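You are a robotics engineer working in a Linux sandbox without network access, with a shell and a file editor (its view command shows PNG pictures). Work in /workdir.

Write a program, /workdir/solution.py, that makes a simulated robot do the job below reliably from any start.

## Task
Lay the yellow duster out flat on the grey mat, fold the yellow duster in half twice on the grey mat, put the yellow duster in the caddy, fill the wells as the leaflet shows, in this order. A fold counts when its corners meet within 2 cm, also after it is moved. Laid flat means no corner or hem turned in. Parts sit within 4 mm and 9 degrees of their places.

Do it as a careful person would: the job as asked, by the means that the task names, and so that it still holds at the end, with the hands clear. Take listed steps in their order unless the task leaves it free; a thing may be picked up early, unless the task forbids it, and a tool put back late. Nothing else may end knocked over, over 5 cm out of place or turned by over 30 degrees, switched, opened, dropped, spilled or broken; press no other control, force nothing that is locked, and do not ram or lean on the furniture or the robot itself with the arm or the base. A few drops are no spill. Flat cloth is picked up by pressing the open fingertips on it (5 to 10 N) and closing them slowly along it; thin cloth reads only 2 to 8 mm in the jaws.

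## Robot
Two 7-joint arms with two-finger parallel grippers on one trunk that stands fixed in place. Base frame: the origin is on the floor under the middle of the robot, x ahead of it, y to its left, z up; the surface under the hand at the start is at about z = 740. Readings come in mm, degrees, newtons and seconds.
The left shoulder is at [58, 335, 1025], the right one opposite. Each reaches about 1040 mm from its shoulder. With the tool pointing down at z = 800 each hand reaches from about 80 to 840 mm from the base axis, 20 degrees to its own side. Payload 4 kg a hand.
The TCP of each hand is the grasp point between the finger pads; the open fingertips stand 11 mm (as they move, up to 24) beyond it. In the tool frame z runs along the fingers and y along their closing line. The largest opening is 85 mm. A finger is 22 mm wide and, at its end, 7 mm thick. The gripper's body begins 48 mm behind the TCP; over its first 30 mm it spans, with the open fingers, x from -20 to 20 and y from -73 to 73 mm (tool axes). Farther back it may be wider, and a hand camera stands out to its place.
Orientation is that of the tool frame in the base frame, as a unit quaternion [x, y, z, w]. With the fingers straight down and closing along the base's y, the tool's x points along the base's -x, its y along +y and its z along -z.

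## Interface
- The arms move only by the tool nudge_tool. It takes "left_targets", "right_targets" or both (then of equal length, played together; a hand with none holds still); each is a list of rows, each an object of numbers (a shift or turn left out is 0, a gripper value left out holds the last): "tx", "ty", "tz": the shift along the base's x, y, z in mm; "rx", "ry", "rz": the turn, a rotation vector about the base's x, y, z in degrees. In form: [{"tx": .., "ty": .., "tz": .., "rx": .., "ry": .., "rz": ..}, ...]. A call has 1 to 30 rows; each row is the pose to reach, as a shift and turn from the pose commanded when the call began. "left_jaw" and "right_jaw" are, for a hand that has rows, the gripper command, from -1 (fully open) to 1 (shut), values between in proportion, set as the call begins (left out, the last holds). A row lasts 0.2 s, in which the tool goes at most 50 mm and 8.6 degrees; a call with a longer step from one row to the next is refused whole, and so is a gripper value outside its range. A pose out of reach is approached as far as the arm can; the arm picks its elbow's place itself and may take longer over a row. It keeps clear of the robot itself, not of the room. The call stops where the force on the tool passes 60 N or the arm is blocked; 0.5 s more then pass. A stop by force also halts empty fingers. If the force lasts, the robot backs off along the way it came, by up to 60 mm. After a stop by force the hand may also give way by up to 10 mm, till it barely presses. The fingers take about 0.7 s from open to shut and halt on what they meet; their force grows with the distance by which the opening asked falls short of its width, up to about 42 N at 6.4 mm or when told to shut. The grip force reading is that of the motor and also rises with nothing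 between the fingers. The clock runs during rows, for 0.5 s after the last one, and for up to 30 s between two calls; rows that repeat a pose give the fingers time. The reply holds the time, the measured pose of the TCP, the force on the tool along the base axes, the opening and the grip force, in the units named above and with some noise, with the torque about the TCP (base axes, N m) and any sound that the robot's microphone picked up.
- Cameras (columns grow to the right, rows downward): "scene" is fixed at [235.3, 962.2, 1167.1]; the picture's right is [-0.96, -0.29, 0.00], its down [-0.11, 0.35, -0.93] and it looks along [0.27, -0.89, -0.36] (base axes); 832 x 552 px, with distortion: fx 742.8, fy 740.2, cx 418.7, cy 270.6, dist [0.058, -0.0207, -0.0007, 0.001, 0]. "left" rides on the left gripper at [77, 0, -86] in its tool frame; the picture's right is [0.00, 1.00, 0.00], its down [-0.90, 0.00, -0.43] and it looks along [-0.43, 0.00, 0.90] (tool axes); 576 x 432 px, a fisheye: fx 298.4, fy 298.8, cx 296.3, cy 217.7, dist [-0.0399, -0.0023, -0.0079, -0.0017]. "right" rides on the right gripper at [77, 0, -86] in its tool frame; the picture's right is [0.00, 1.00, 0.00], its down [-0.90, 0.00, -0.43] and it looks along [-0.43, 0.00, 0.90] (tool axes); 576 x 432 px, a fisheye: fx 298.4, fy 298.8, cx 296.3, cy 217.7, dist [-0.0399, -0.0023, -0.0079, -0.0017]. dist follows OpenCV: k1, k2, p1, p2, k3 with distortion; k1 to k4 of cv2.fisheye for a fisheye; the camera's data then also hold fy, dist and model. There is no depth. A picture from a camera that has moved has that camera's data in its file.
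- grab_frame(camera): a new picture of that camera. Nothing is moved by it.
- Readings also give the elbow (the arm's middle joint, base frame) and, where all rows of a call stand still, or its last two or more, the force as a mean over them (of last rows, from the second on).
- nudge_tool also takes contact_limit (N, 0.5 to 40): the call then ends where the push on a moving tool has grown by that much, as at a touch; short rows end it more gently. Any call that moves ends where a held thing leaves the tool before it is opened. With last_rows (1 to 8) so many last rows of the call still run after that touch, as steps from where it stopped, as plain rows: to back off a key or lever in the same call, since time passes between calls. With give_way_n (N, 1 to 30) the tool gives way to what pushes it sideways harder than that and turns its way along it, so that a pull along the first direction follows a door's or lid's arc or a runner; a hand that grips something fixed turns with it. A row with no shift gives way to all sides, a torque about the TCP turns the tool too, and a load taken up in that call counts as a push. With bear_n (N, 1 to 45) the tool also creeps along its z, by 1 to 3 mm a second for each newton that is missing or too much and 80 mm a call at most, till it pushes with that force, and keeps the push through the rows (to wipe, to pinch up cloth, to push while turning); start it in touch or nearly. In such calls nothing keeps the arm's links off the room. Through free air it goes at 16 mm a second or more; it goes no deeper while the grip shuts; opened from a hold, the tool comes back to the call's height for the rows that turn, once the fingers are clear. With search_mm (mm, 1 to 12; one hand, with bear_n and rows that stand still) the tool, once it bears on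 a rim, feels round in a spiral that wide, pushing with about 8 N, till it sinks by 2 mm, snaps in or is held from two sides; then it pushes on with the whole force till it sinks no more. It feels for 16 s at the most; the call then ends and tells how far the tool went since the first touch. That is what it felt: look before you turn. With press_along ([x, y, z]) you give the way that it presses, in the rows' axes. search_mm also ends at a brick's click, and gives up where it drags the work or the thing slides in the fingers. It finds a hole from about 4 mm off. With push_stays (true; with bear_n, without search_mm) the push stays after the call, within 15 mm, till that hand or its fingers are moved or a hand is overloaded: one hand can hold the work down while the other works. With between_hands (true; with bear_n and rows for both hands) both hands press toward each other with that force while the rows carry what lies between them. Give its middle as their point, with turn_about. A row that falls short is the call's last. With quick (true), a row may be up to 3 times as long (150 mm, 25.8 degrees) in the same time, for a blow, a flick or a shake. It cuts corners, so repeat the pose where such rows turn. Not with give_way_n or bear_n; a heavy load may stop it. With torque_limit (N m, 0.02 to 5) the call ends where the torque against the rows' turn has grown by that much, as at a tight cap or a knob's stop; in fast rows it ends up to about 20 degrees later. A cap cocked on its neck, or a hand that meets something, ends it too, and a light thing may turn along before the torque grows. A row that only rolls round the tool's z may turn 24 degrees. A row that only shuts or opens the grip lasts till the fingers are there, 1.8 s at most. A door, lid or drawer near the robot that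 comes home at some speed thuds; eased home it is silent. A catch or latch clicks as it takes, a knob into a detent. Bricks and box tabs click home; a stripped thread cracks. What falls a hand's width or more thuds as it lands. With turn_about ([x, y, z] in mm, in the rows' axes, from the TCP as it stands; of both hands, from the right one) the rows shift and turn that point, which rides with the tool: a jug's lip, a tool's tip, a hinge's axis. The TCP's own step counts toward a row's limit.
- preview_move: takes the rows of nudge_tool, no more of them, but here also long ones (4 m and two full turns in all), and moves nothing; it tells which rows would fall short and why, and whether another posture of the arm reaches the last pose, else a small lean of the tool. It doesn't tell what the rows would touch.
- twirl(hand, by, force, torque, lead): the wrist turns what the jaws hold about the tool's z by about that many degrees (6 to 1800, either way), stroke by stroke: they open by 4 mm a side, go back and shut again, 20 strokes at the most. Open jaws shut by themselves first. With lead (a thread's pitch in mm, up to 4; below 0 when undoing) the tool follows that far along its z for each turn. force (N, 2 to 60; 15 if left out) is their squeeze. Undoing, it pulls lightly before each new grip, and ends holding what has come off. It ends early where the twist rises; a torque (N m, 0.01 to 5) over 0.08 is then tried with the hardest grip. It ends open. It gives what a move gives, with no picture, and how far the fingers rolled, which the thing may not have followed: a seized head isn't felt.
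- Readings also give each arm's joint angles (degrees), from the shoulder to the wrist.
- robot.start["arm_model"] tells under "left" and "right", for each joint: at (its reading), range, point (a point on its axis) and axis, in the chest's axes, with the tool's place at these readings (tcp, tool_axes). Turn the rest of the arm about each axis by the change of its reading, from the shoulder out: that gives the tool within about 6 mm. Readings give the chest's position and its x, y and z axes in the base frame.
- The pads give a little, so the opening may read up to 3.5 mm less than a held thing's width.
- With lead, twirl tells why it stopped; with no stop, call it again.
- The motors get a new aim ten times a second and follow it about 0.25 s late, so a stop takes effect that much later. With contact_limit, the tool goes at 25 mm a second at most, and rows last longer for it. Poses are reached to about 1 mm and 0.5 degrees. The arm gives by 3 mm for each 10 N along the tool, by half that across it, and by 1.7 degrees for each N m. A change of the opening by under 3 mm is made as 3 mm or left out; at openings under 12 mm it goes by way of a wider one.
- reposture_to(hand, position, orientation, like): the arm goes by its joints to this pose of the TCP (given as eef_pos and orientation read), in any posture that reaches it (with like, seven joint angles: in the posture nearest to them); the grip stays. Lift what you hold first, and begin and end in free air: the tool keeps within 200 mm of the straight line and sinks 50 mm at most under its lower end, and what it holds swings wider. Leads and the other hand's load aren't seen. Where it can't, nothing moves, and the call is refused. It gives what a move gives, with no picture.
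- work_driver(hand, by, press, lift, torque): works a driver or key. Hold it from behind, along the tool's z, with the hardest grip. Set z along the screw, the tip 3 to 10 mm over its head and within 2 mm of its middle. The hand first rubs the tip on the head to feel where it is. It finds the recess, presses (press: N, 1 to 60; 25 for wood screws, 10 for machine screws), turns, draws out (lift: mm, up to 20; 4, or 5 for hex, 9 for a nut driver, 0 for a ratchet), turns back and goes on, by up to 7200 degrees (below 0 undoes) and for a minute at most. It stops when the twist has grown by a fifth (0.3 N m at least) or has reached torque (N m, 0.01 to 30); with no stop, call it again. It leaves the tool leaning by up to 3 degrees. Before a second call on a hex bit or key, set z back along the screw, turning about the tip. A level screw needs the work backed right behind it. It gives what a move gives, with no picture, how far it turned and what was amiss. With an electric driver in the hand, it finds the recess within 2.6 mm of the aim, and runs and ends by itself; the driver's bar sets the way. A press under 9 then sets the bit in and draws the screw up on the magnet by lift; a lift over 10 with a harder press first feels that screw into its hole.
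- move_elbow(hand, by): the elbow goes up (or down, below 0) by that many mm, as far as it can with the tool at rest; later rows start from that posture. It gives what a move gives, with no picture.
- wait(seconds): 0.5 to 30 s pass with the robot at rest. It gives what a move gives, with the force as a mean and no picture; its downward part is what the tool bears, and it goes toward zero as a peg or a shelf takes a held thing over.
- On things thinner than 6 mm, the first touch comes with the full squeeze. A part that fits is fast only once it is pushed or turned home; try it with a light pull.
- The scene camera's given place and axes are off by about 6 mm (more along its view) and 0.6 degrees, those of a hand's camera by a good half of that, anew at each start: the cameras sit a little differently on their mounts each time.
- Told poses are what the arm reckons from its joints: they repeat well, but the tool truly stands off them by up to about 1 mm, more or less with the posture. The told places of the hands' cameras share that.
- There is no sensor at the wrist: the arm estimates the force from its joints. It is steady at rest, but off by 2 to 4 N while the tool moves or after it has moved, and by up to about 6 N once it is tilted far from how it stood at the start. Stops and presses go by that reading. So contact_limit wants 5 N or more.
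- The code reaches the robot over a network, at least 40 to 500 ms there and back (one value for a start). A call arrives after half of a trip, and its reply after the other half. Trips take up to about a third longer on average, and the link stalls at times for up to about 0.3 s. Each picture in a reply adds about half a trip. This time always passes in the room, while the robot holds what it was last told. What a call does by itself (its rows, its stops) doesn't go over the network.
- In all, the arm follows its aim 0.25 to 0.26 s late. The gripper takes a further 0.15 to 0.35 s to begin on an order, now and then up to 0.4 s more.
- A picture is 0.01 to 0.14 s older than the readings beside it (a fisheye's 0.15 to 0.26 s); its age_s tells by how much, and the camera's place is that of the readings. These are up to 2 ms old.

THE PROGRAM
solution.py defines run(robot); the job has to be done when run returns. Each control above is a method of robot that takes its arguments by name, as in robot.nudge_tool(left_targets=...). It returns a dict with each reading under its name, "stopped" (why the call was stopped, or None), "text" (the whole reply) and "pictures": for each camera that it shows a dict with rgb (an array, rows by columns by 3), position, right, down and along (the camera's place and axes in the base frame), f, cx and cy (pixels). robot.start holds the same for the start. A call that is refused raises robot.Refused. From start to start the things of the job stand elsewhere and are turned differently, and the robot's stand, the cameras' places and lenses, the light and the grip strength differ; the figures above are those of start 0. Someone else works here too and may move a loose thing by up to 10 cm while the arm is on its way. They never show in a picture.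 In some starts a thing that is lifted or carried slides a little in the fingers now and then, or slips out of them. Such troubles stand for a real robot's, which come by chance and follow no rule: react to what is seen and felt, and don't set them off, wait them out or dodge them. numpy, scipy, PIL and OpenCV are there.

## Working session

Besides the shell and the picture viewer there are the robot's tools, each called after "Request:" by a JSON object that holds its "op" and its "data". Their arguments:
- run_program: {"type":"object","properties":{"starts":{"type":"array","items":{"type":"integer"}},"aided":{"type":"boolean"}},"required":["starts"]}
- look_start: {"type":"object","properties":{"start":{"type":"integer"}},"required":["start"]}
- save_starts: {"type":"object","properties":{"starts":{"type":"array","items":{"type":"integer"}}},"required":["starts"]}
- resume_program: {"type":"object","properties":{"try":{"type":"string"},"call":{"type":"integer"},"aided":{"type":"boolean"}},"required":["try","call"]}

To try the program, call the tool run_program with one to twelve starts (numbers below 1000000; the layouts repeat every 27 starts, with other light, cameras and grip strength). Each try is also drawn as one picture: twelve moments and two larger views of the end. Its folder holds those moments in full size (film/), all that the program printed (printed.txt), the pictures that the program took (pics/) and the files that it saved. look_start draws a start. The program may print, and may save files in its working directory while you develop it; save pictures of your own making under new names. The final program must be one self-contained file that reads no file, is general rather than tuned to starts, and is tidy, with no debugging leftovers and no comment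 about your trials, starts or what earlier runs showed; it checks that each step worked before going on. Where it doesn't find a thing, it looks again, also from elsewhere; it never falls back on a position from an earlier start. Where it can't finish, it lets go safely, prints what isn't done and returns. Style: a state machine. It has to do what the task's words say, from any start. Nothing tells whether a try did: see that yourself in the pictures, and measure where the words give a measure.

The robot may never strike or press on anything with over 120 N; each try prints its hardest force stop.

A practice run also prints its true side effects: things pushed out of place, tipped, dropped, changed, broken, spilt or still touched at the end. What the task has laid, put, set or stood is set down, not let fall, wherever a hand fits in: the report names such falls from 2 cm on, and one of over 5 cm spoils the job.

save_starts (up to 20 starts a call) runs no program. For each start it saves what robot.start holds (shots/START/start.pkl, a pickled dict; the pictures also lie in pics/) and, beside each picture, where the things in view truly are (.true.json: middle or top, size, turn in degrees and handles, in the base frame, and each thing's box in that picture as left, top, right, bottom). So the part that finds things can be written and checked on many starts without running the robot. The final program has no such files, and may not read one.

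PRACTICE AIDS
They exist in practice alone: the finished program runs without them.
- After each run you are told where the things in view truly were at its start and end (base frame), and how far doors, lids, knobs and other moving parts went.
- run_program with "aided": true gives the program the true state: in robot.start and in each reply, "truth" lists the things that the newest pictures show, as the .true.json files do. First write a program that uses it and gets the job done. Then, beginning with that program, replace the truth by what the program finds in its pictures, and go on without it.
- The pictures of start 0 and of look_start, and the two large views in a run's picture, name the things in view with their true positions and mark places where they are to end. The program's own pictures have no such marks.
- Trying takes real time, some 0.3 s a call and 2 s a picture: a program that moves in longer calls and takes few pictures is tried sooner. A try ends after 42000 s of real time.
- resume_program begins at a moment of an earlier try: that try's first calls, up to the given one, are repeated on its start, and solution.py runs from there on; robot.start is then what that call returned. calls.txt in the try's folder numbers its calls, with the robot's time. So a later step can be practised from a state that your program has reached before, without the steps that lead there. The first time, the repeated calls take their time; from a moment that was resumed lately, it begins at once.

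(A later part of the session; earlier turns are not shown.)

View /workdir/v/a.png

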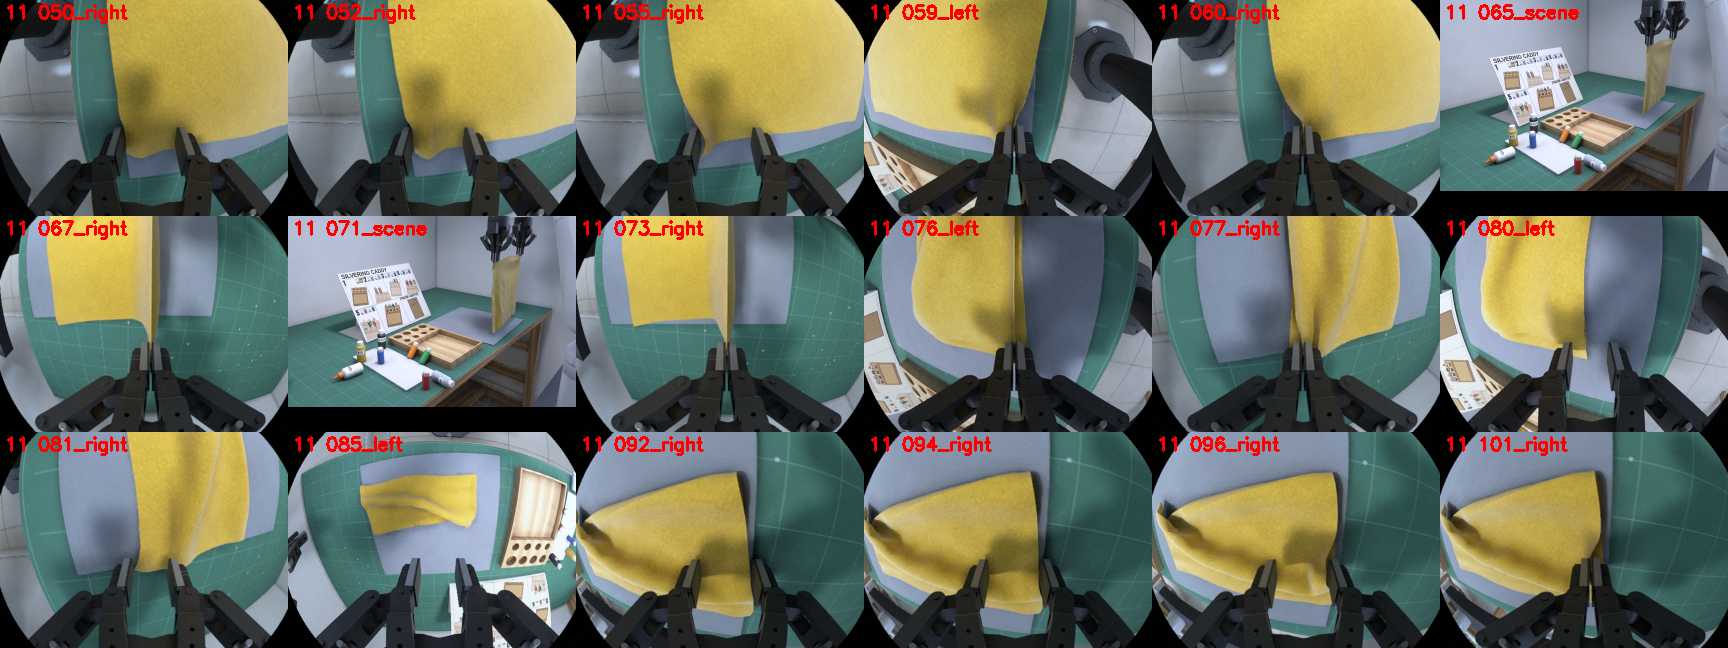

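```bash
cd /workdir; ls; cat devlib.py
```

```text
__pycache__
crop.py
devlib.py
mont.py
pics
pics.py
pr.sh
runs
shots
solution.py
src
start0
truth.py
v
import numpy as np, time, cv2, json, pickle
from scipy.spatial.transform import Rotation as Rot, Slerp
UP=np.array([0,0,1.])
DOWN=np.diag([-1.,1,-1])
def unit(v): v=np.asarray(v,float); return v/np.linalg.norm(v)
def rot(axis,deg): return Rot.from_rotvec(unit(axis)*np.radians(deg)).as_matrix()
def hdir(deg): return np.array([np.cos(np.radians(deg)),np.sin(np.radians(deg)),0])
def tool(yaw=0,lean=0,toward=0):
    """yaw about vertical, fingers lean by `lean` toward heading"""
    return rot(np.cross(hdir(toward),UP),lean)@rot(UP,yaw)@DOWN
def jaw(w): return float(np.clip(1-2*w/85,-1,1))
class Cam:
    def __init__(s,p):
        s.pos=np.array(p['position'],float)
        R=np.array([p['right'],p['down'],p['along']],float).T
        u,_,vt=np.linalg.svd(R); s.R=u@vt
        s.f=np.array([p['f'],p['fy']]); s.c=np.array([p['cx'],p['cy']]); s.k=np.array(p['dist']); s.fish=p['model']=='fisheye'
        s.rgb=p.get('rgb')
    def project(s,P):
        q=(np.asarray(P,float)-s.pos)@s.R
        if s.fish:
            r=np.hypot(q[...,0],q[...,1])+1e-9; t=np.arctan2(r,q[...,2]); t2=t*t; k=s.k
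            d=t*(1+t2*(k[0]+t2*(k[1]+t2*(k[2]+t2*k[3]))))
            d=np.where(t>1.35,9,d)
            return q[...,:2]*(d/r)[...,None]*s.f+s.c
        x=q[...,0]/q[...,2]; y=q[...,1]/q[...,2]; r2=x*x+y*y; k=s.k
        g=1+r2*(k[0]+r2*(k[1]+r2*k[4]))
        return np.stack([x*g+2*k[2]*x*y+k[3]*(r2+2*x*x),y*g+k[2]*(r2+2*y*y)+2*k[3]*x*y],-1)*s.f+s.c
    def ortho(s,x0,x1,y0,y1,z,step=1.):
        X,Y=np.meshgrid(np.arange(x1,x0,-step),np.arange(y1,y0,-step),indexing='ij')
        uv=s.project(np.stack([X,Y,np.full(X.shape,float(z))],-1)).astype(np.float32)
        return cv2.remap(s.rgb,uv[...,0],uv[...,1],cv2.INTER_LINEAR)
def loadcam(path):
    p=json.load(open(path+'.json')); p['rgb']=cv2.imread(path+'.png')[...,::-1].copy(); return Cam(p)
class Bot:
    def __init__(s,robot):
        s.robot=robot; s.r=robot.start; s.truth={}; s.note(robot.start); s.n=0
    def note(s,r):
        if 'left_eef_pos' in r: s.r=r
        for t in r.get('truth') or []:
            s.truth[t['name']+('_top' if 'top' in t else '')]=t
        s.n=getattr(s,'n',0)+1
        return r
    def pose(s,h): return np.array(s.r[h+'_eef_pos']),Rot.from_quat(s.r[h+'_orientation']).as_matrix()
    def look(s,c):
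        r=s.note(s.robot.grab_frame(camera=c)); return Cam(r['pictures'][c])
    def show(s,h,tag=''):
        r=s.r; print(s.n,tag,h,'t',r['time'],'p',r[h+'_eef_pos'],'F',r[h+'_wrist_force'],'w',r[h+'_width'],'g',r[h+'_grip_force'],'q',r[h+'_joint angles'],r['stopped'] or '')
    def play(s,paths,jaws=None,**kw):
        n=max(len(v) for v in paths.values())
        for k in range(0,n,30):
            a={}
            for h,v in paths.items():
                v=v+[v[-1]]*(n-len(v))
                p0,R0=s.pose(h); rows=[]; prev=np.zeros(3)
                for p,R in v[k:k+30]:
                    w=Rot.from_matrix(R@R0.T).as_rotvec(degrees=True); nw=np.linalg.norm(w)
                    if nw>90 and w@prev<0: w=w*(1-360/nw)
                    prev=w
                    rows.append(dict(zip(('tx','ty','tz','rx','ry','rz'),map(float,[*(p-p0),*w]))))
                a[h+'_targets']=rows
                if jaws and h in jaws and k==0: a[h+'_jaw']=jaw(jaws[h])
            r=s.note(s.robot.nudge_tool(**a,**kw))
            if r['stopped']: break
        return r
    def go(s,step=40,turn=7.5,jaws=None,left=None,right=None,**kw):
        goals={h:(g if isinstance(g,list) else [g]) for h,g in (('left',left),('right',right)) if g is not None}
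        cur={h:s.pose(h) for h in goals}; paths={h:[] for h in goals}
        for i in range(len(next(iter(goals.values())))):
            seg={}
            for h,g in goals.items():
                p,R=g[i]; p=np.asarray(p,float); R=cur[h][1] if R is None else R
                seg[h]=(p,R,Rot.from_matrix(R@cur[h][1].T).as_rotvec())
            n=max(max(np.linalg.norm(v[0]-cur[h][0])/step,np.degrees(np.linalg.norm(v[2]))/turn) for h,v in seg.items())
            n=max(1,int(np.ceil(n)))
            for h,(p,R,w) in seg.items():
                for k in range(1,n+1):
                    paths[h].append((cur[h][0]+(p-cur[h][0])*k/n,Rot.from_rotvec(w*k/n).as_matrix()@cur[h][1]))
                cur[h]=(p,R)
        return s.play(paths,jaws,**kw)
    def hold(s,jaws,n=3,**kw):
        a={}
        for h,w in jaws.items():
            a[h+'_targets']=[{'tz':0.}]*n
            if w is not None: a[h+'_jaw']=jaw(w)
        return s.note(s.robot.nudge_tool(**a,**kw))
    def duster(s):
        d=s.truth['yellow duster']; print('   duster',d.get('own_corners'),'open',d.get('lies_open'),'top',d['top_z']); return np.array(d['own_corners'])
class Arm:
    def __init__(s,start,h):
        m=start['arm_model'][h]; o=np.array(start['chest position'])
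        s.q0=np.array(m['at']); s.lim=np.array(m['range']); s.pt=np.array(m['point'])+o
        s.ax=np.array([unit(a) for a in m['axis']]); s.p0=np.array(m['tcp'])+o; s.R0=np.array(m['tool_axes']).T
    def fk(s,q):
        R=np.eye(3); t=np.zeros(3); P=[]; A=[]
        Rs=Rot.from_rotvec(s.ax*np.radians(q-s.q0)[:,None]).as_matrix()
        for i in range(7):
            P.append(R@s.pt[i]+t); A.append(R@s.ax[i])
            t=t+R@(s.pt[i]-Rs[i]@s.pt[i]); R=R@Rs[i]
        return R@s.p0+t,R@s.R0,np.array(P),np.array(A)
    def ik(s,p,R,q,iters=40):
        q=np.array(q,float); mid=s.lim.mean(1); half=(s.lim[:,1]-s.lim[:,0])/2
        for _ in range(iters):
            p1,R1,P,A=s.fk(q)
            e=np.r_[(p-p1)/300,Rot.from_matrix(R@R1.T).as_rotvec()]
            J=np.c_[np.cross(A,p1-P)/300,A].T
            Ji=J.T@np.linalg.inv(J@J.T+1e-3*np.eye(6))
            n=np.linalg.svd(J)[2][-1]
            g=-((q-mid)/half)**3
            d=np.degrees(Ji@e)+n*(n@g)*20
            q=np.clip(q+d*min(1,20/max(1e-9,abs(d).max())),s.lim[:,0],s.lim[:,1])
        p1,R1,P,A=s.fk(q)
        return q,np.linalg.norm(p-p1)+5*np.degrees(Rot.from_matrix(R@R1.T).magnitude())
def heading(v): return np.degrees(np.arctan2(v[1],v[0]))
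def wrap(a,lo=-180): return (a-lo)%360+lo
def pinch(b,goals,w0=25,F=7,**kw):
    """goals: hand -> (tip point on surface, R)"""
    def at(dz): return {h:(g-R[:,2]*23+UP*dz,R) for h,(g,R) in goals.items()}
    a,c=at(40),at(9)
    b.go(**{h:[a[h],c[h]] for h in goals},jaws={h:w0 for h in goals})
    b.hold({h:None for h in goals},4,bear_n=F,press_along=[0,0,-1])
    for h in goals: b.show(h,'bear')
    b.hold({h:0 for h in goals},2,bear_n=F,press_along=[0,0,-1])
    for h in goals: b.show(h,'close')
def tiplen(w): return np.interp(w,[0,25,35,45,60,85],[24.2,24,23.1,22,18.8,11])
def press(b,hands,F=7):
    for k in range(4):
        b.hold({h:None for h in hands},3,bear_n=F,press_along=[0,0,-1])
        if all(b.r[h+'_wrist_force'][2]>F-2.5 for h in hands): break
def pinch(b,goals,w0=35,F=7,**kw):
    def at(dz): return {h:(g-R[:,2]*tiplen(w0)+UP*dz,R) for h,(g,R) in goals.items()}
    a,c=at(40),at(2)
    b.go(**{h:[a[h],c[h]] for h in goals},jaws={h:w0 for h in goals})
    press(b,goals,F)
    for h in goals: b.show(h,'bear')
    b.hold({h:0 for h in goals},2,bear_n=F,press_along=[0,0,-1])
    for h in goals: b.show(h,'close')
SH={'left':np.array([60,335,1025.]),'right':np.array([60,-335,1025.])}
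def minlean(h,g,t,lim=715):
    for lean in range(0,66,2):
        w=g-333*(hdir(t)*np.sin(np.radians(lean))-UP*np.cos(np.radians(lean)))
        if np.linalg.norm(w-SH[h])<lim: break
    return lean
def tcp(g,R,w):
    """TCP such that the lowest fingertip edge is at g"""
    s=R[2,0]; side=-np.clip(s*8,-1,1)*11
    return g-R[:,2]*tiplen(w)-R[:,0]*side
def pinch(b,goals,w0=38,F=7,**kw):
    def at(dz): return {h:(tcp(g,R,w0)+UP*dz,R) for h,(g,R) in goals.items()}
    a,c=at(40),at(2)
    b.go(**{h:[a[h],c[h]] for h in goals},jaws={h:w0 for h in goals})
    press(b,goals,F)
    for h in goals: b.show(h,'bear')
    b.hold({h:0 for h in goals},2,bear_n=F,press_along=[0,0,-1])
    for h in goals: b.show(h,'close')
def slerp(A,B,t): return Rot.from_rotvec(t*Rot.from_matrix(B@A.T).as_rotvec()).as_matrix()@A
def split(R):
    z=R[:,2]; ax=np.cross(-UP,z); s=np.linalg.norm(ax); lean=np.arctan2(s,-z[2])
    w=ax/s*lean if s>1e-9 else np.zeros(3)
    T=Rot.from_rotvec(-w).as_matrix()@R
    return w,heading(-T[:,0])
def join(w,yaw): return Rot.from_rotvec(w).as_matrix()@rot(UP,yaw)@DOWN
def bearing(h,p,R): return heading(p-310*R[:,2]-SH[h])
def wound(b,h):
    p,R=b.pose(h); q=b.r[h+'_joint angles']; tw=q[6]+q[4]*np.cos(np.radians(q[5]))
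    est=bearing(h,p,R)+180+(tw if h=='right' else -tw)
    return wrap(split(R)[1],est-180)
def travel(b,jaws=None,step=45,turn=8,**goals):
    goals={h:(g if isinstance(g,list) else [g]) for h,g in goals.items()}
    cur={h:(b.pose(h)[0],split(b.pose(h)[1])[0],wound(b,h)) for h in goals}; paths={h:[] for h in goals}
    for i in range(len(next(iter(goals.values())))):
        nxt={}
        for h,g in goals.items():
            p,R=g[i]; p=np.asarray(p,float)
            if R is None: nxt[h]=(p,cur[h][1],cur[h][2])
            else:
                w,y=split(R); nxt[h]=(p,w,wrap(y,bearing(h,p,R)))
        n=max(max(np.linalg.norm(nxt[h][0]-cur[h][0])/step,np.hypot(np.degrees(np.linalg.norm(nxt[h][1]-cur[h][1])),nxt[h][2]-cur[h][2])/turn*1.1) for h in goals)
        n=max(1,int(np.ceil(n)))
        for h in goals:
            for k in range(1,n+1):
                p,w,y=[a+(c-a)*k/n for a,c in zip(cur[h],nxt[h])]
                paths[h].append((p,join(w,y)))
        cur=nxt
    r=b.play(paths,jaws)
    for h in goals:
        err=np.linalg.norm(b.pose(h)[0]-paths[h][-1][0])
        if err>4: print('SHORT',h,err,r['stopped'],r[h+'_joint angles'])
    return r
def view(b,M,tag=''):
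    travel(b,left=(np.array([M[0]-20,M[1]+10,1010]),tool(0,10,0)),right=(np.array([M[0]-100,M[1]-270,950]),tool(0)))
    c=b.look('left'); print(tag,end=''); return b.duster()
def touch(b,goals,w=38,F=5):
    def at(dz): return {h:(tcp(g,R,w)+UP*dz,R) for h,(g,R) in goals.items()}
    a,c=at(50),at(2)
    travel(b,**{h:a[h] for h in goals},jaws={h:w for h in goals})
    b.go(**{h:c[h] for h in goals})
    press(b,goals,F)
def drag(b,shifts,F=5,n=4):
    a={h+'_targets':[dict(tx=float(d[0]*k/n),ty=float(d[1]*k/n)) for k in range(1,n+1)] for h,d in shifts.items()}
    return b.note(b.robot.nudge_tool(**a,bear_n=F,press_along=[0,0,-1]))
def rise(b,hands,dz=50):
    b.go(**{h:(b.pose(h)[0]+UP*dz,None) for h in hands})
YAW={'left':0,'right':180}
def view(b,M,tag=''):
    travel(b,left=(np.array([M[0]-70,M[1]+10,1030]),tool(0,4,0)),right=(np.array([M[0]-60,M[1]-270,950]),tool(180)))
    c=b.look('left'); print(tag,end=''); return b.duster()
def fold1(b,M,C,l0=(12,12),l1=(12,45),ie=8,ic=28,H=100,over=0,zend=6):
    ex=unit((C[0]+C[1]-C[2]-C[3])*[1,1,0]); ey=np.cross(UP,ex); yw=heading(ex)
    g={'left':C[1]-ex*ie-ey*ic,'right':C[0]-ex*ie+ey*ic}
    t={'left':C[2]+ex*(ie-over)-ey*(ic+15),'right':C[3]+ex*(ie-over)+ey*(ic+15)}
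    for h in SH: g[h][2]=745; t[h][2]=745+zend
    l0=dict(zip(SH,l0)); l1=dict(zip(SH,l1))
    travel(b,**{h:(g[h]+UP*80,tool(yw+YAW[h],l0[h],yw)) for h in SH})
    pinch(b,{h:(g[h],tool(yw+YAW[h],l0[h],yw)) for h in SH})
    P={h:[] for h in SH}
    for u in np.linspace(0,1,17)[1:]:
        s=(1-np.cos(np.pi*u))/2; z=H*np.sin(np.pi*u)
        for h in SH:
            Rt=tool(yw+YAW[h],l0[h]+(l1[h]-l0[h])*u,yw); P[h].append((tcp(g[h]+(t[h]-g[h])*s+UP*z,Rt,0),Rt))
    b.go(**{h:P[h][:9] for h in SH},step=20); b.look('scene')
    b.go(**{h:P[h][9:] for h in SH},step=20); b.look('scene'); b.look('left'); b.look('right'); b.duster()
    for h in SH: b.show(h,'laid')
    b.hold({'left':38,'right':38},3); b.look('left'); b.duster()
    b.go(**{h:(b.pose(h)[0]-ex*10+UP*25,None) for h in SH})
    rise(b,SH)
    b.look('scene')
    return view(b,M,'folded')
def tcp(g,R,w):
    """TCP such that the lowest fingertip edge is at g"""
    s=R[2,0]; side=-np.clip(s*8,-1,1)*11
    return g-R[:,2]*tiplen(w)-R[:,0]*side
def fold1b(b,M,C,s0=(30,0),l1=(45,20),ie=(24,12),ic=16,H=100,over=(0,0),zend=5):
    ex=unit((C[0]+C[1]-C[2]-C[3])*[1,1,0]); ey=np.cross(UP,ex); yw=heading(ex)
    D=lambda v: dict(zip(SH,v)); s0,l1,ie,over=D(s0),D(l1),D(ie),D(over); sg=D((1,-1))
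    K=D((1,0)); T=D((2,3))
    R0={h:tool(yw+90,s0[h],yw-90*sg[h]) for h in SH}
    R1={h:tool(yw+90,l1[h],yw) for h in SH}
    g={h:C[K[h]]-ex*ie[h]-ey*ic*sg[h] for h in SH}
    t={h:C[T[h]]+ex*(ie[h]+19-over[h])-ey*ic*sg[h] for h in SH}
    for h in SH: g[h][2]=745; t[h][2]=745+zend+7*np.sin(np.radians(l1[h]))
    travel(b,**{h:(g[h]+UP*80,R0[h]) for h in SH})
    pinch(b,{h:(g[h],R0[h]) for h in SH})
    b.look('left'); b.look('right')
    P={h:[] for h in SH}
    for u in np.linspace(0,1,17)[1:]:
        s=(1-np.cos(np.pi*u))/2; z=H*np.sin(np.pi*u)
        for h in SH:
            Rt=slerp(R0[h],R1[h],u); P[h].append((tcp(g[h]+(t[h]-g[h])*s+UP*z,Rt,0),Rt))
    b.go(**{h:P[h][:9] for h in SH},step=20); b.look('scene')
    b.go(**{h:P[h][9:] for h in SH},step=20); b.look('left'); b.look('right'); b.duster()
    for h in SH: b.show(h,'laid')
    b.hold({'left':20,'right':20},3); b.look('left'); b.duster()
    b.go(**{h:(b.pose(h)[0]-R1[h][:,2]*30-ex*15,None) for h in SH},step=15)
    rise(b,SH)
    b.look('scene')
    return view(b,M,'folded')
def mid(g,R,w=0): return g-R[:,2]*tiplen(w)
def unpinch(b,outs,F=7,w=40):
    press(b,outs,F)
    a={h+'_targets':[dict(tx=float(d[0]*k),ty=float(d[1]*k)) for k in (.3,.7,1,1)] for h,d in outs.items()}
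    b.note(b.robot.nudge_tool(**a,**{h+'_jaw':jaw(w) for h in outs},bear_n=F,press_along=[0,0,-1]))
    for h in outs: b.show(h,'open')
def foldz(b,M,C,ie=28,ic=16,xe=-120):
    ex=unit((C[0]+C[1]-C[2]-C[3])*[1,1,0]); ey=np.cross(UP,ex); yw=heading(ex)
    D=lambda v: dict(zip(SH,v)); sg=D((1,-1)); K=D((2,3)); T=D((1,0))
    R=lambda h,l=0: tool(yw+180-90*sg[h],l,yw+180)
    g={h:C[K[h]]+ex*ie-ey*ic*sg[h] for h in SH}
    for h in SH: g[h][2]=745
    travel(b,**{h:(g[h]+UP*80,R(h)) for h in SH})
    pinch(b,{h:(g[h],R(h)) for h in SH})
    M=M.copy(); M[2]=745; L=302-ie-19
    at=lambda h,x,z,l=0: (mid(M+ex*(xe+x)+ey*sg[h]*(151-ic-2)+UP*z,R(h,l)),R(h,l))
    b.go(**{h:[at(h,-10,100),at(h,-10,L+18)] for h in SH},step=20); b.look('scene'); b.duster()
    b.go(**{h:[at(h,0,L+5),at(h,185,L-160)] for h in SH},step=15); b.look('scene'); b.look('left'); b.look('right'); C=b.duster()
    t={h:C[T[h]]+ex*(ie+19)-ey*ic*sg[h] for h in SH}
    for h in SH: t[h][2]=746
    fin=lambda h,x,z,l: (mid(t[h]+ex*x+UP*z,R(h,l)),R(h,l))
    b.go(**{h:[fin(h,60,75,10),fin(h,2,24,25),fin(h,3,9,20),fin(h,3,3,0)] for h in SH},step=15,turn=5)
    b.look('left'); b.look('right'); b.duster()
    unpinch(b,{h:-ex*19 for h in SH})
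    b.look('left'); b.look('right'); b.duster()
    rise(b,SH)
    b.look('scene')
    return view(b,M,'folded')
def unpinch(b,outs,F=9,w=40):
    press(b,outs,F)
    a={h+'_targets':[dict(tx=float(d[0]*k),ty=float(d[1]*k),tz=-1.5*k) for k in (.3,.7,1,1)] for h,d in outs.items()}
    b.note(b.robot.nudge_tool(**a,**{h+'_jaw':jaw(w) for h in outs},bear_n=F,press_along=[0,0,-1]))
    for h in outs: b.show(h,'open')
def view1(b,M,tag=''):
    travel(b,left=(np.array([M[0]-30,M[1]+10,950]),tool(180)))
    c=b.look('left'); print(tag,end=''); return b.duster()
def fold2(b,M,C,ie=30,ye=100,w0=40,F=8):
    ey=unit((C[1]+C[2]-C[0]-C[3])*[1,1,0]); ex=np.cross(ey,UP); yw=heading(ex); h='left'
    R=lambda l=0: tool(yw+180,l,yw+90)
    g=(C[1]+C[2])/2+ex*68-ey*ie; g[2]=746
    travel(b,left=(g+UP*80,R()))
    pinch(b,{h:(g,R())},w0,F); b.look('left')
    M=M.copy(); M[2]=745; L=302-ie-w0/2; M=M+ex*((g-M)@ex)
    at=lambda y,z,l=0: (mid(M+ey*(ye-y)+UP*z,R(l)),R(l))
    b.go(left=[at(-10,100),at(-10,L+22)],step=20); b.look('scene'); b.duster(); b.show(h)
    b.go(left=[at(0,L+8),at(185,L-160)],step=15); b.look('scene'); b.look('left'); C=b.duster()
    t=(C[0]+C[3])/2+ex*68-ey*(ie+w0/2); t[2]=749
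    fin=lambda y,z,l: (mid(t-ey*y+UP*z,R(l)),R(l))
    b.go(left=[fin(60,75,10),fin(2,28,25),fin(3,11,20),fin(3,3,0)],step=15,turn=5)
    b.look('left'); b.look('scene'); b.duster()
    unpinch(b,{h:ey*w0/2},w=w0+2)
    b.look('left'); b.duster()
    rise(b,[h])
    b.look('scene')
    return view1(b,M,'folded')
def pinch2(b,h,E,out,R,d1=16,d2=10,w0=52,F=8):
    """E: point on the end hem; out: outward direction"""
    touch(b,{h:(E-out*(8+w0/2+3),R)},w0,6)
    drag(b,{h:-out*d1},6); b.show(h,'drag')
    rise(b,[h],12); b.look(h); b.duster()
    p=tcp(E-out*(2+7+w0/2),R,w0)
    b.go(**{h:[(p+UP*12,R),(p+UP*2,R)]})
    press(b,[h],F); b.show(h,'bear')
    drag(b,{h:-out*d2},F); b.look(h)
    b.hold({h:0},2,bear_n=F,press_along=[0,0,-1]); b.show(h,'close'); b.look(h); b.duster()
def solve(A,h,p,R,sw=0.):
    """joint angles with the elbow up (swivel sw)"""
    S=A.pt[1]; W=p-309.5*R[:,2]; d=np.linalg.norm(W-S); u=(W-S)/d; a,f=420.8,314.3; d=np.clip(d,200,a+f-1)
    sg=-1 if h=='left' else 1
    al=np.arccos((a*a+d*d-f*f)/(2*a*d)); e=rot(u,sw+1e-9)@unit(UP-u*u[2]); up=u*np.cos(al)+e*np.sin(al)
    q=np.array([sg*heading(up),np.degrees(np.arccos(up[2])),0,180-np.degrees(np.arccos((a*a+f*f-d*d)/(2*a*f))),0,0,0])
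    _,_,P,X=A.fk(q); f0=X[4]-X[2]*(X[4]@X[2]); f1=u-X[2]*(u@X[2])
    q[2]=np.degrees(np.arctan2(np.cross(f0,f1)@X[2],f0@f1))
    _,R0,P,X=A.fk(q); F=np.c_[np.cross(X[5],X[4]),X[5],X[4]]
    import warnings
    with warnings.catch_warnings():
        warnings.simplefilter('ignore'); w=Rot.from_matrix(F.T@R@R0.T@F).as_euler('ZYZ',degrees=True)
    if abs(w[0])>90: w=np.array([w[0]+180,-w[1],w[2]+180])
    q[4:]=wrap(w); q[6]*=np.sign(X[6]@X[4]); return q
def repo(b,h,p,R,sw=0):
    if not hasattr(b,'arm'):
        st=pickle.load(open('/workdir/shots/11/start.pkl','rb')); b.arm={k:Arm(st,k) for k in SH}
    q=solve(b.arm[h],h,p,R,sw); t=b.r['time']
    try:
        b.note(b.robot.reposture_to(hand=h,position=[float(v) for v in p],orientation=[float(v) for v in Rot.from_matrix(R).as_quat()],like=[float(v) for v in q]))
        print('repo',h,'dt %.1f'%(b.r['time']-t),q.round(),b.r[h+'_joint angles'],b.r['stopped'])
    except Exception as e: print('repo refused',h,q.round(),e)
def pinch2(b,h,E,out,R,d1=16,d2=10,w0=52,F=8):
    """E: point on the end hem; out: outward direction"""
    p=tcp(E-out*(8+w0/2+3),R,w0)
    b.go(**{h:[(p+UP*30,R),(p+UP*2,R)]},jaws={h:w0}); press(b,[h],6)
    drag(b,{h:-out*d1},6); b.show(h,'drag')
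    rise(b,[h],12); b.look(h); b.duster()
    p=tcp(E-out*(2+7+w0/2),R,w0)
    b.go(**{h:[(p+UP*12,R),(p+UP*2,R)]})
    press(b,[h],F); b.show(h,'bear')
    drag(b,{h:-out*d2},F); b.look(h)
    b.hold({h:0},2,bear_n=F,press_along=[0,0,-1]); b.show(h,'close'); b.look(h); b.duster()
def padedge(p,R,w,out):
    """TCP that puts the tip edge of the pad lying toward `out` at p"""
    y=R[:,1]*np.sign(R[:,1]@out); return p-R[:,2]*tiplen(w)-y*w/2
def squeeze(b,h,w,shift,F=7):
    a={h+'_targets':[dict(tx=float(shift[0]*k),ty=float(shift[1]*k)) for k in (.5,1,1)],h+'_jaw':jaw(w)}
    b.note(b.robot.nudge_tool(**a,bear_n=F,press_along=[0,0,-1])); b.show(h,'sq %d'%w)
def matframe(b):
    t=b.truth['grey mat']; M=np.array(t['centre']); M[2]=744; yw=wrap(t['yaw']+90); return M,hdir(yw),hdir(yw+90),yw
def rel(b):
    M,ex,ey,_=matframe(b); d=b.truth['yellow duster']; C=np.array(d['own_corners'])
    print('   rel',[[round(float(v)) for v in ((c-M)@ex,(c-M)@ey,c[2]-744)] for c in C],'top',d['top_z']-744,'open',d['lies_open']); return C
def scoop(b,h,E,inw,yaw,lam=10,w=40,path=((1,None),(3.5,1),(8,6),(12,12),(17,18)),look=True):
    R=tool(yaw,lam,heading(inw)); off=np.zeros(3); z0=-4+7*np.sin(np.radians(lam))
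    at=lambda y,z,w=w: (padedge(E+inw*y+UP*z,R,w,-inw)+off,R)
    travel(b,**{h:at(-11,60)},jaws={h:w})
    b.go(**{h:at(-11,0)}); press(b,[h],4); b.show(h)
    dz=b.pose(h)[0][2]-at(-11,z0)[0][2]; print('dz',dz); off[2]=dz+1.2
    b.go(**{h:[at(-11,z0+1),at(-9,z0)]},step=2)
    for y,z in path:
        b.go(**{h:at(y,z0 if z is None else z)},step=1.5)
        if look: b.look(h); rel(b)
    for w in (26,12,0):
        b.go(**{h:at(y,z,w)},step=3,jaws={h:w})
    b.show(h); b.look(h); rel(b)
```

```bash
cd /workdir; cat solution.py; echo ------; cat runs/013_start11/solution.py
```

```text
import sys; sys.path.insert(0,'/workdir')
from devlib import *
def scoop(b,E,inw,R,lam,w=44):
    z0=-4+7*np.sin(np.radians(lam)); off={h:np.zeros(3) for h in E}
    at=lambda x,z,w=w: {h:(padedge(E[h]+inw*x+UP*(z+z0),R[h],w,-inw)+off[h],R[h]) for h in E}
    travel(b,**at(-9,35),jaws={h:w for h in E}); b.go(**at(-9,-.8),step=6)
    for h in E: b.show(h); print(b.pose(h)[0]-at(-9,0)[h][0])
    for x,z in ((0,-.5),(3,3.5),(14,17)):
        b.go(**at(x,z),step=1.5); b.look(h); rel(b); print([(b.pose(h)[0]-at(x,z)[h][0]).round(1) for h in E])
    for w in (28,14,0):
        b.go(**at(x+2,z,w),step=3,jaws={h:w for h in E})
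    for h in E: b.show(h); b.look(h); assert b.r[h+'_width']>.7
    return rel(b)
def run(robot):
    b=Bot(robot); b.hold({'left':None},1); b.look('left')
    M,ex,ey,yw=matframe(b); C=rel(b); ic=18
    D=lambda v: dict(zip(SH,v)); sg=D((1,-1)); K=D((2,3)); T=D((1,0))
    R=lambda h,l=0: tool(yw+180-90*sg[h],l,yw)
    g={h:C[K[h]]+ex*30-ey*ic*sg[h] for h in SH}
    for h in SH: g[h][2]=745
    touch(b,{h:(g[h],R(h)) for h in SH},0,5)
    for k in range(2):
        drag(b,{h:ex*(-184.5-(C[K[h]]-M)@ex) for h in SH},5,6-3*k); b.look('left'); C=rel(b)
    off={h:UP*(b.pose(h)[0][2]+.3*b.r[h+'_wrist_force'][2]-24.2-745) for h in SH}; print(off)
    rise(b,SH,30); b.look('left'); C=rel(b); M,ex,ey,yw=matframe(b)
    E={h:M-ex*180+ey*((C[K[h]]-M)@ey-ic*sg[h]) for h in SH}
    C=scoop(b,E,ex,{h:R(h,10) for h in SH},10)
    tip={h:b.pose(h)[0]+b.pose(h)[1][:,2]*24.2 for h in SH}
    dep={h:C[K[h]][2]-tip[h][2] for h in SH}; side={h:(tip[h]-C[K[h]])@ey for h in SH}; print(dep,side)
    y0=-25
    at=lambda h,x,z,l=0: (mid(M+ex*x+ey*(sg[h]*150+y0+side[h])+UP*z,R(h,l)),R(h,l)); L=290
    b.go(**{h:at(h,-140,100) for h in SH},step=20)
    for k in range(3):
        b.go(**{h:[at(h,-135,L+22)] for h in SH},step=20); b.look('scene'); rel(b)
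        b.go(**{h:[at(h,-125,L+5),at(h,70,L-170)] for h in SH},step=15); b.look('right'); C=rel(b)
        e=-184-(C[0]-M)@ey; print('e',e)
        if abs(e)<2: break
        b.go(**{h:at(h,-110,L) for h in SH},step=25); y0+=e
    t={h:C[T[h]]+ey*side[h] for h in SH}
    for h in SH: t[h][2]=745
    fin=lambda h,x,z,l: (mid(t[h]+ex*x+UP*z,R(h,l)),R(h,l))
    b.go(**{h:[fin(h,110,95,0),fin(h,45,50,10),fin(h,15,18,20),fin(h,10,7,20)] for h in SH},step=15,turn=5)
    b.look('left'); b.look('right'); rel(b)
    b.go(**{h:fin(h,-2,10,20) for h in SH},jaws={h:30 for h in SH},step=4); b.look('left'); b.look('right'); rel(b)
    b.go(**{h:[fin(h,-12,22,20),fin(h,-30,60,10)] for h in SH},step=10)
    view(b,M); C=rel(b)
    h='right'; M,ex,ey,yw=matframe(b); E={h:M-ey*180+ex*((C[0]-M)@ex+55)}
    travel(b,left=(M+[-40,420,260],tool(180)))
    C=scoop(b,E,ey,{h:tool(yw+180,10,yw+90)},10)
------
import sys; sys.path.insert(0,'/workdir')
from devlib import *
def run(robot):
    b=Bot(robot)
    C=b.duster(); M=np.array(b.truth['grey mat']['centre']); my=wrap(b.truth['grey mat']['yaw']+90)
    ex=hdir(my); ey=hdir(my+90); M[2]=745
    e=unit((C[1]-C[2])*[1,1,0]); th=heading(e); n=np.cross(e,UP)
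    gl=C[2]+30*e+14*n; gl[2]=741
    gr=C[1]-14*e+30*n; gr[2]=741
    tl=M+ey*(151-14)-ex*(151-49); tr=M+ey*(151-49)+ex*(151-14)
    ll=max(48,minlean('left',gl,th-85)); lr=max(minlean('right',gr,th),minlean('right',tr+ey*30,my)); print('leans',ll,lr)
    RL=tool(90+th,ll,th-90); RR=tool(th-180,lr,th)
    travel(b,right=(gr+[-60,0,200],RR),left=([520,gl[1]+280,950],RL))
    pinch(b,{'right':(gr,RR)})
    b.go(right=(b.pose('right')[0]-e*17+UP*8,None),left=(gl+[0,80,90],RL)); b.show('left'); b.show('right')
    pinch(b,{'left':(gl,RL)})
    b.look('right'); b.look('left'); b.duster()
    gr=gr-e*17
    back=-ey*(175+151-14)
    def poses(pl,pr,a):
        Rl=tool(90+a,ll,a-90); Rr=tool(a-180,lr,a)
        return (tcp(pl,Rl,0),Rl),(tcp(pr,Rr,0),Rr)
    hl=tl+back+UP*300; hr=tr+back+ey*35+UP*265
    P=[]
    for t in np.linspace(0,1,9)[1:]:
        k=np.array([t,t,t**0.7]); P.append(poses(gl+(hl-gl)*k,gr+(hr-gr)*k,th+(my-th)*t))
    b.go(left=[p[0] for p in P],right=[p[1] for p in P],step=25,turn=5); b.show('left','up'); b.show('right','up')
    b.look('scene'); b.look('left'); b.duster()
    P=[poses(hl+ey*20-UP*30,hr+ey*20-UP*30,my),poses(tl-ey*45+UP*35,tr-ey*45+UP*25,my),poses(tl-ey*8+UP*3,tr-ey*8+UP*3,my)]
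    b.go(left=[p[0] for p in P],right=[p[1] for p in P],step=20,turn=5); b.show('left','down'); b.show('right','down')
    b.look('scene'); b.look('left'); b.look('right'); b.duster()
    press(b,['left','right'],7)
    a={h+'_targets':[dict(tx=float(d[0]*k),ty=float(d[1]*k)) for k in (.3,.7,1,1)] for h,d in (('left',-ex*19),('right',ey*19))}
    b.note(robot.nudge_tool(**a,left_jaw=jaw(40),right_jaw=jaw(40),bear_n=7,press_along=[0,0,-1])); b.show('right','open');b.show('left','open')
    b.look('left'); b.look('right'); b.duster()
    drag(b,{'left':ey*8,'right':ey*8},7,2)
    rise(b,SH,60)
    b.look('left'); b.look('right')
    view(b,M); print(M,my)
```

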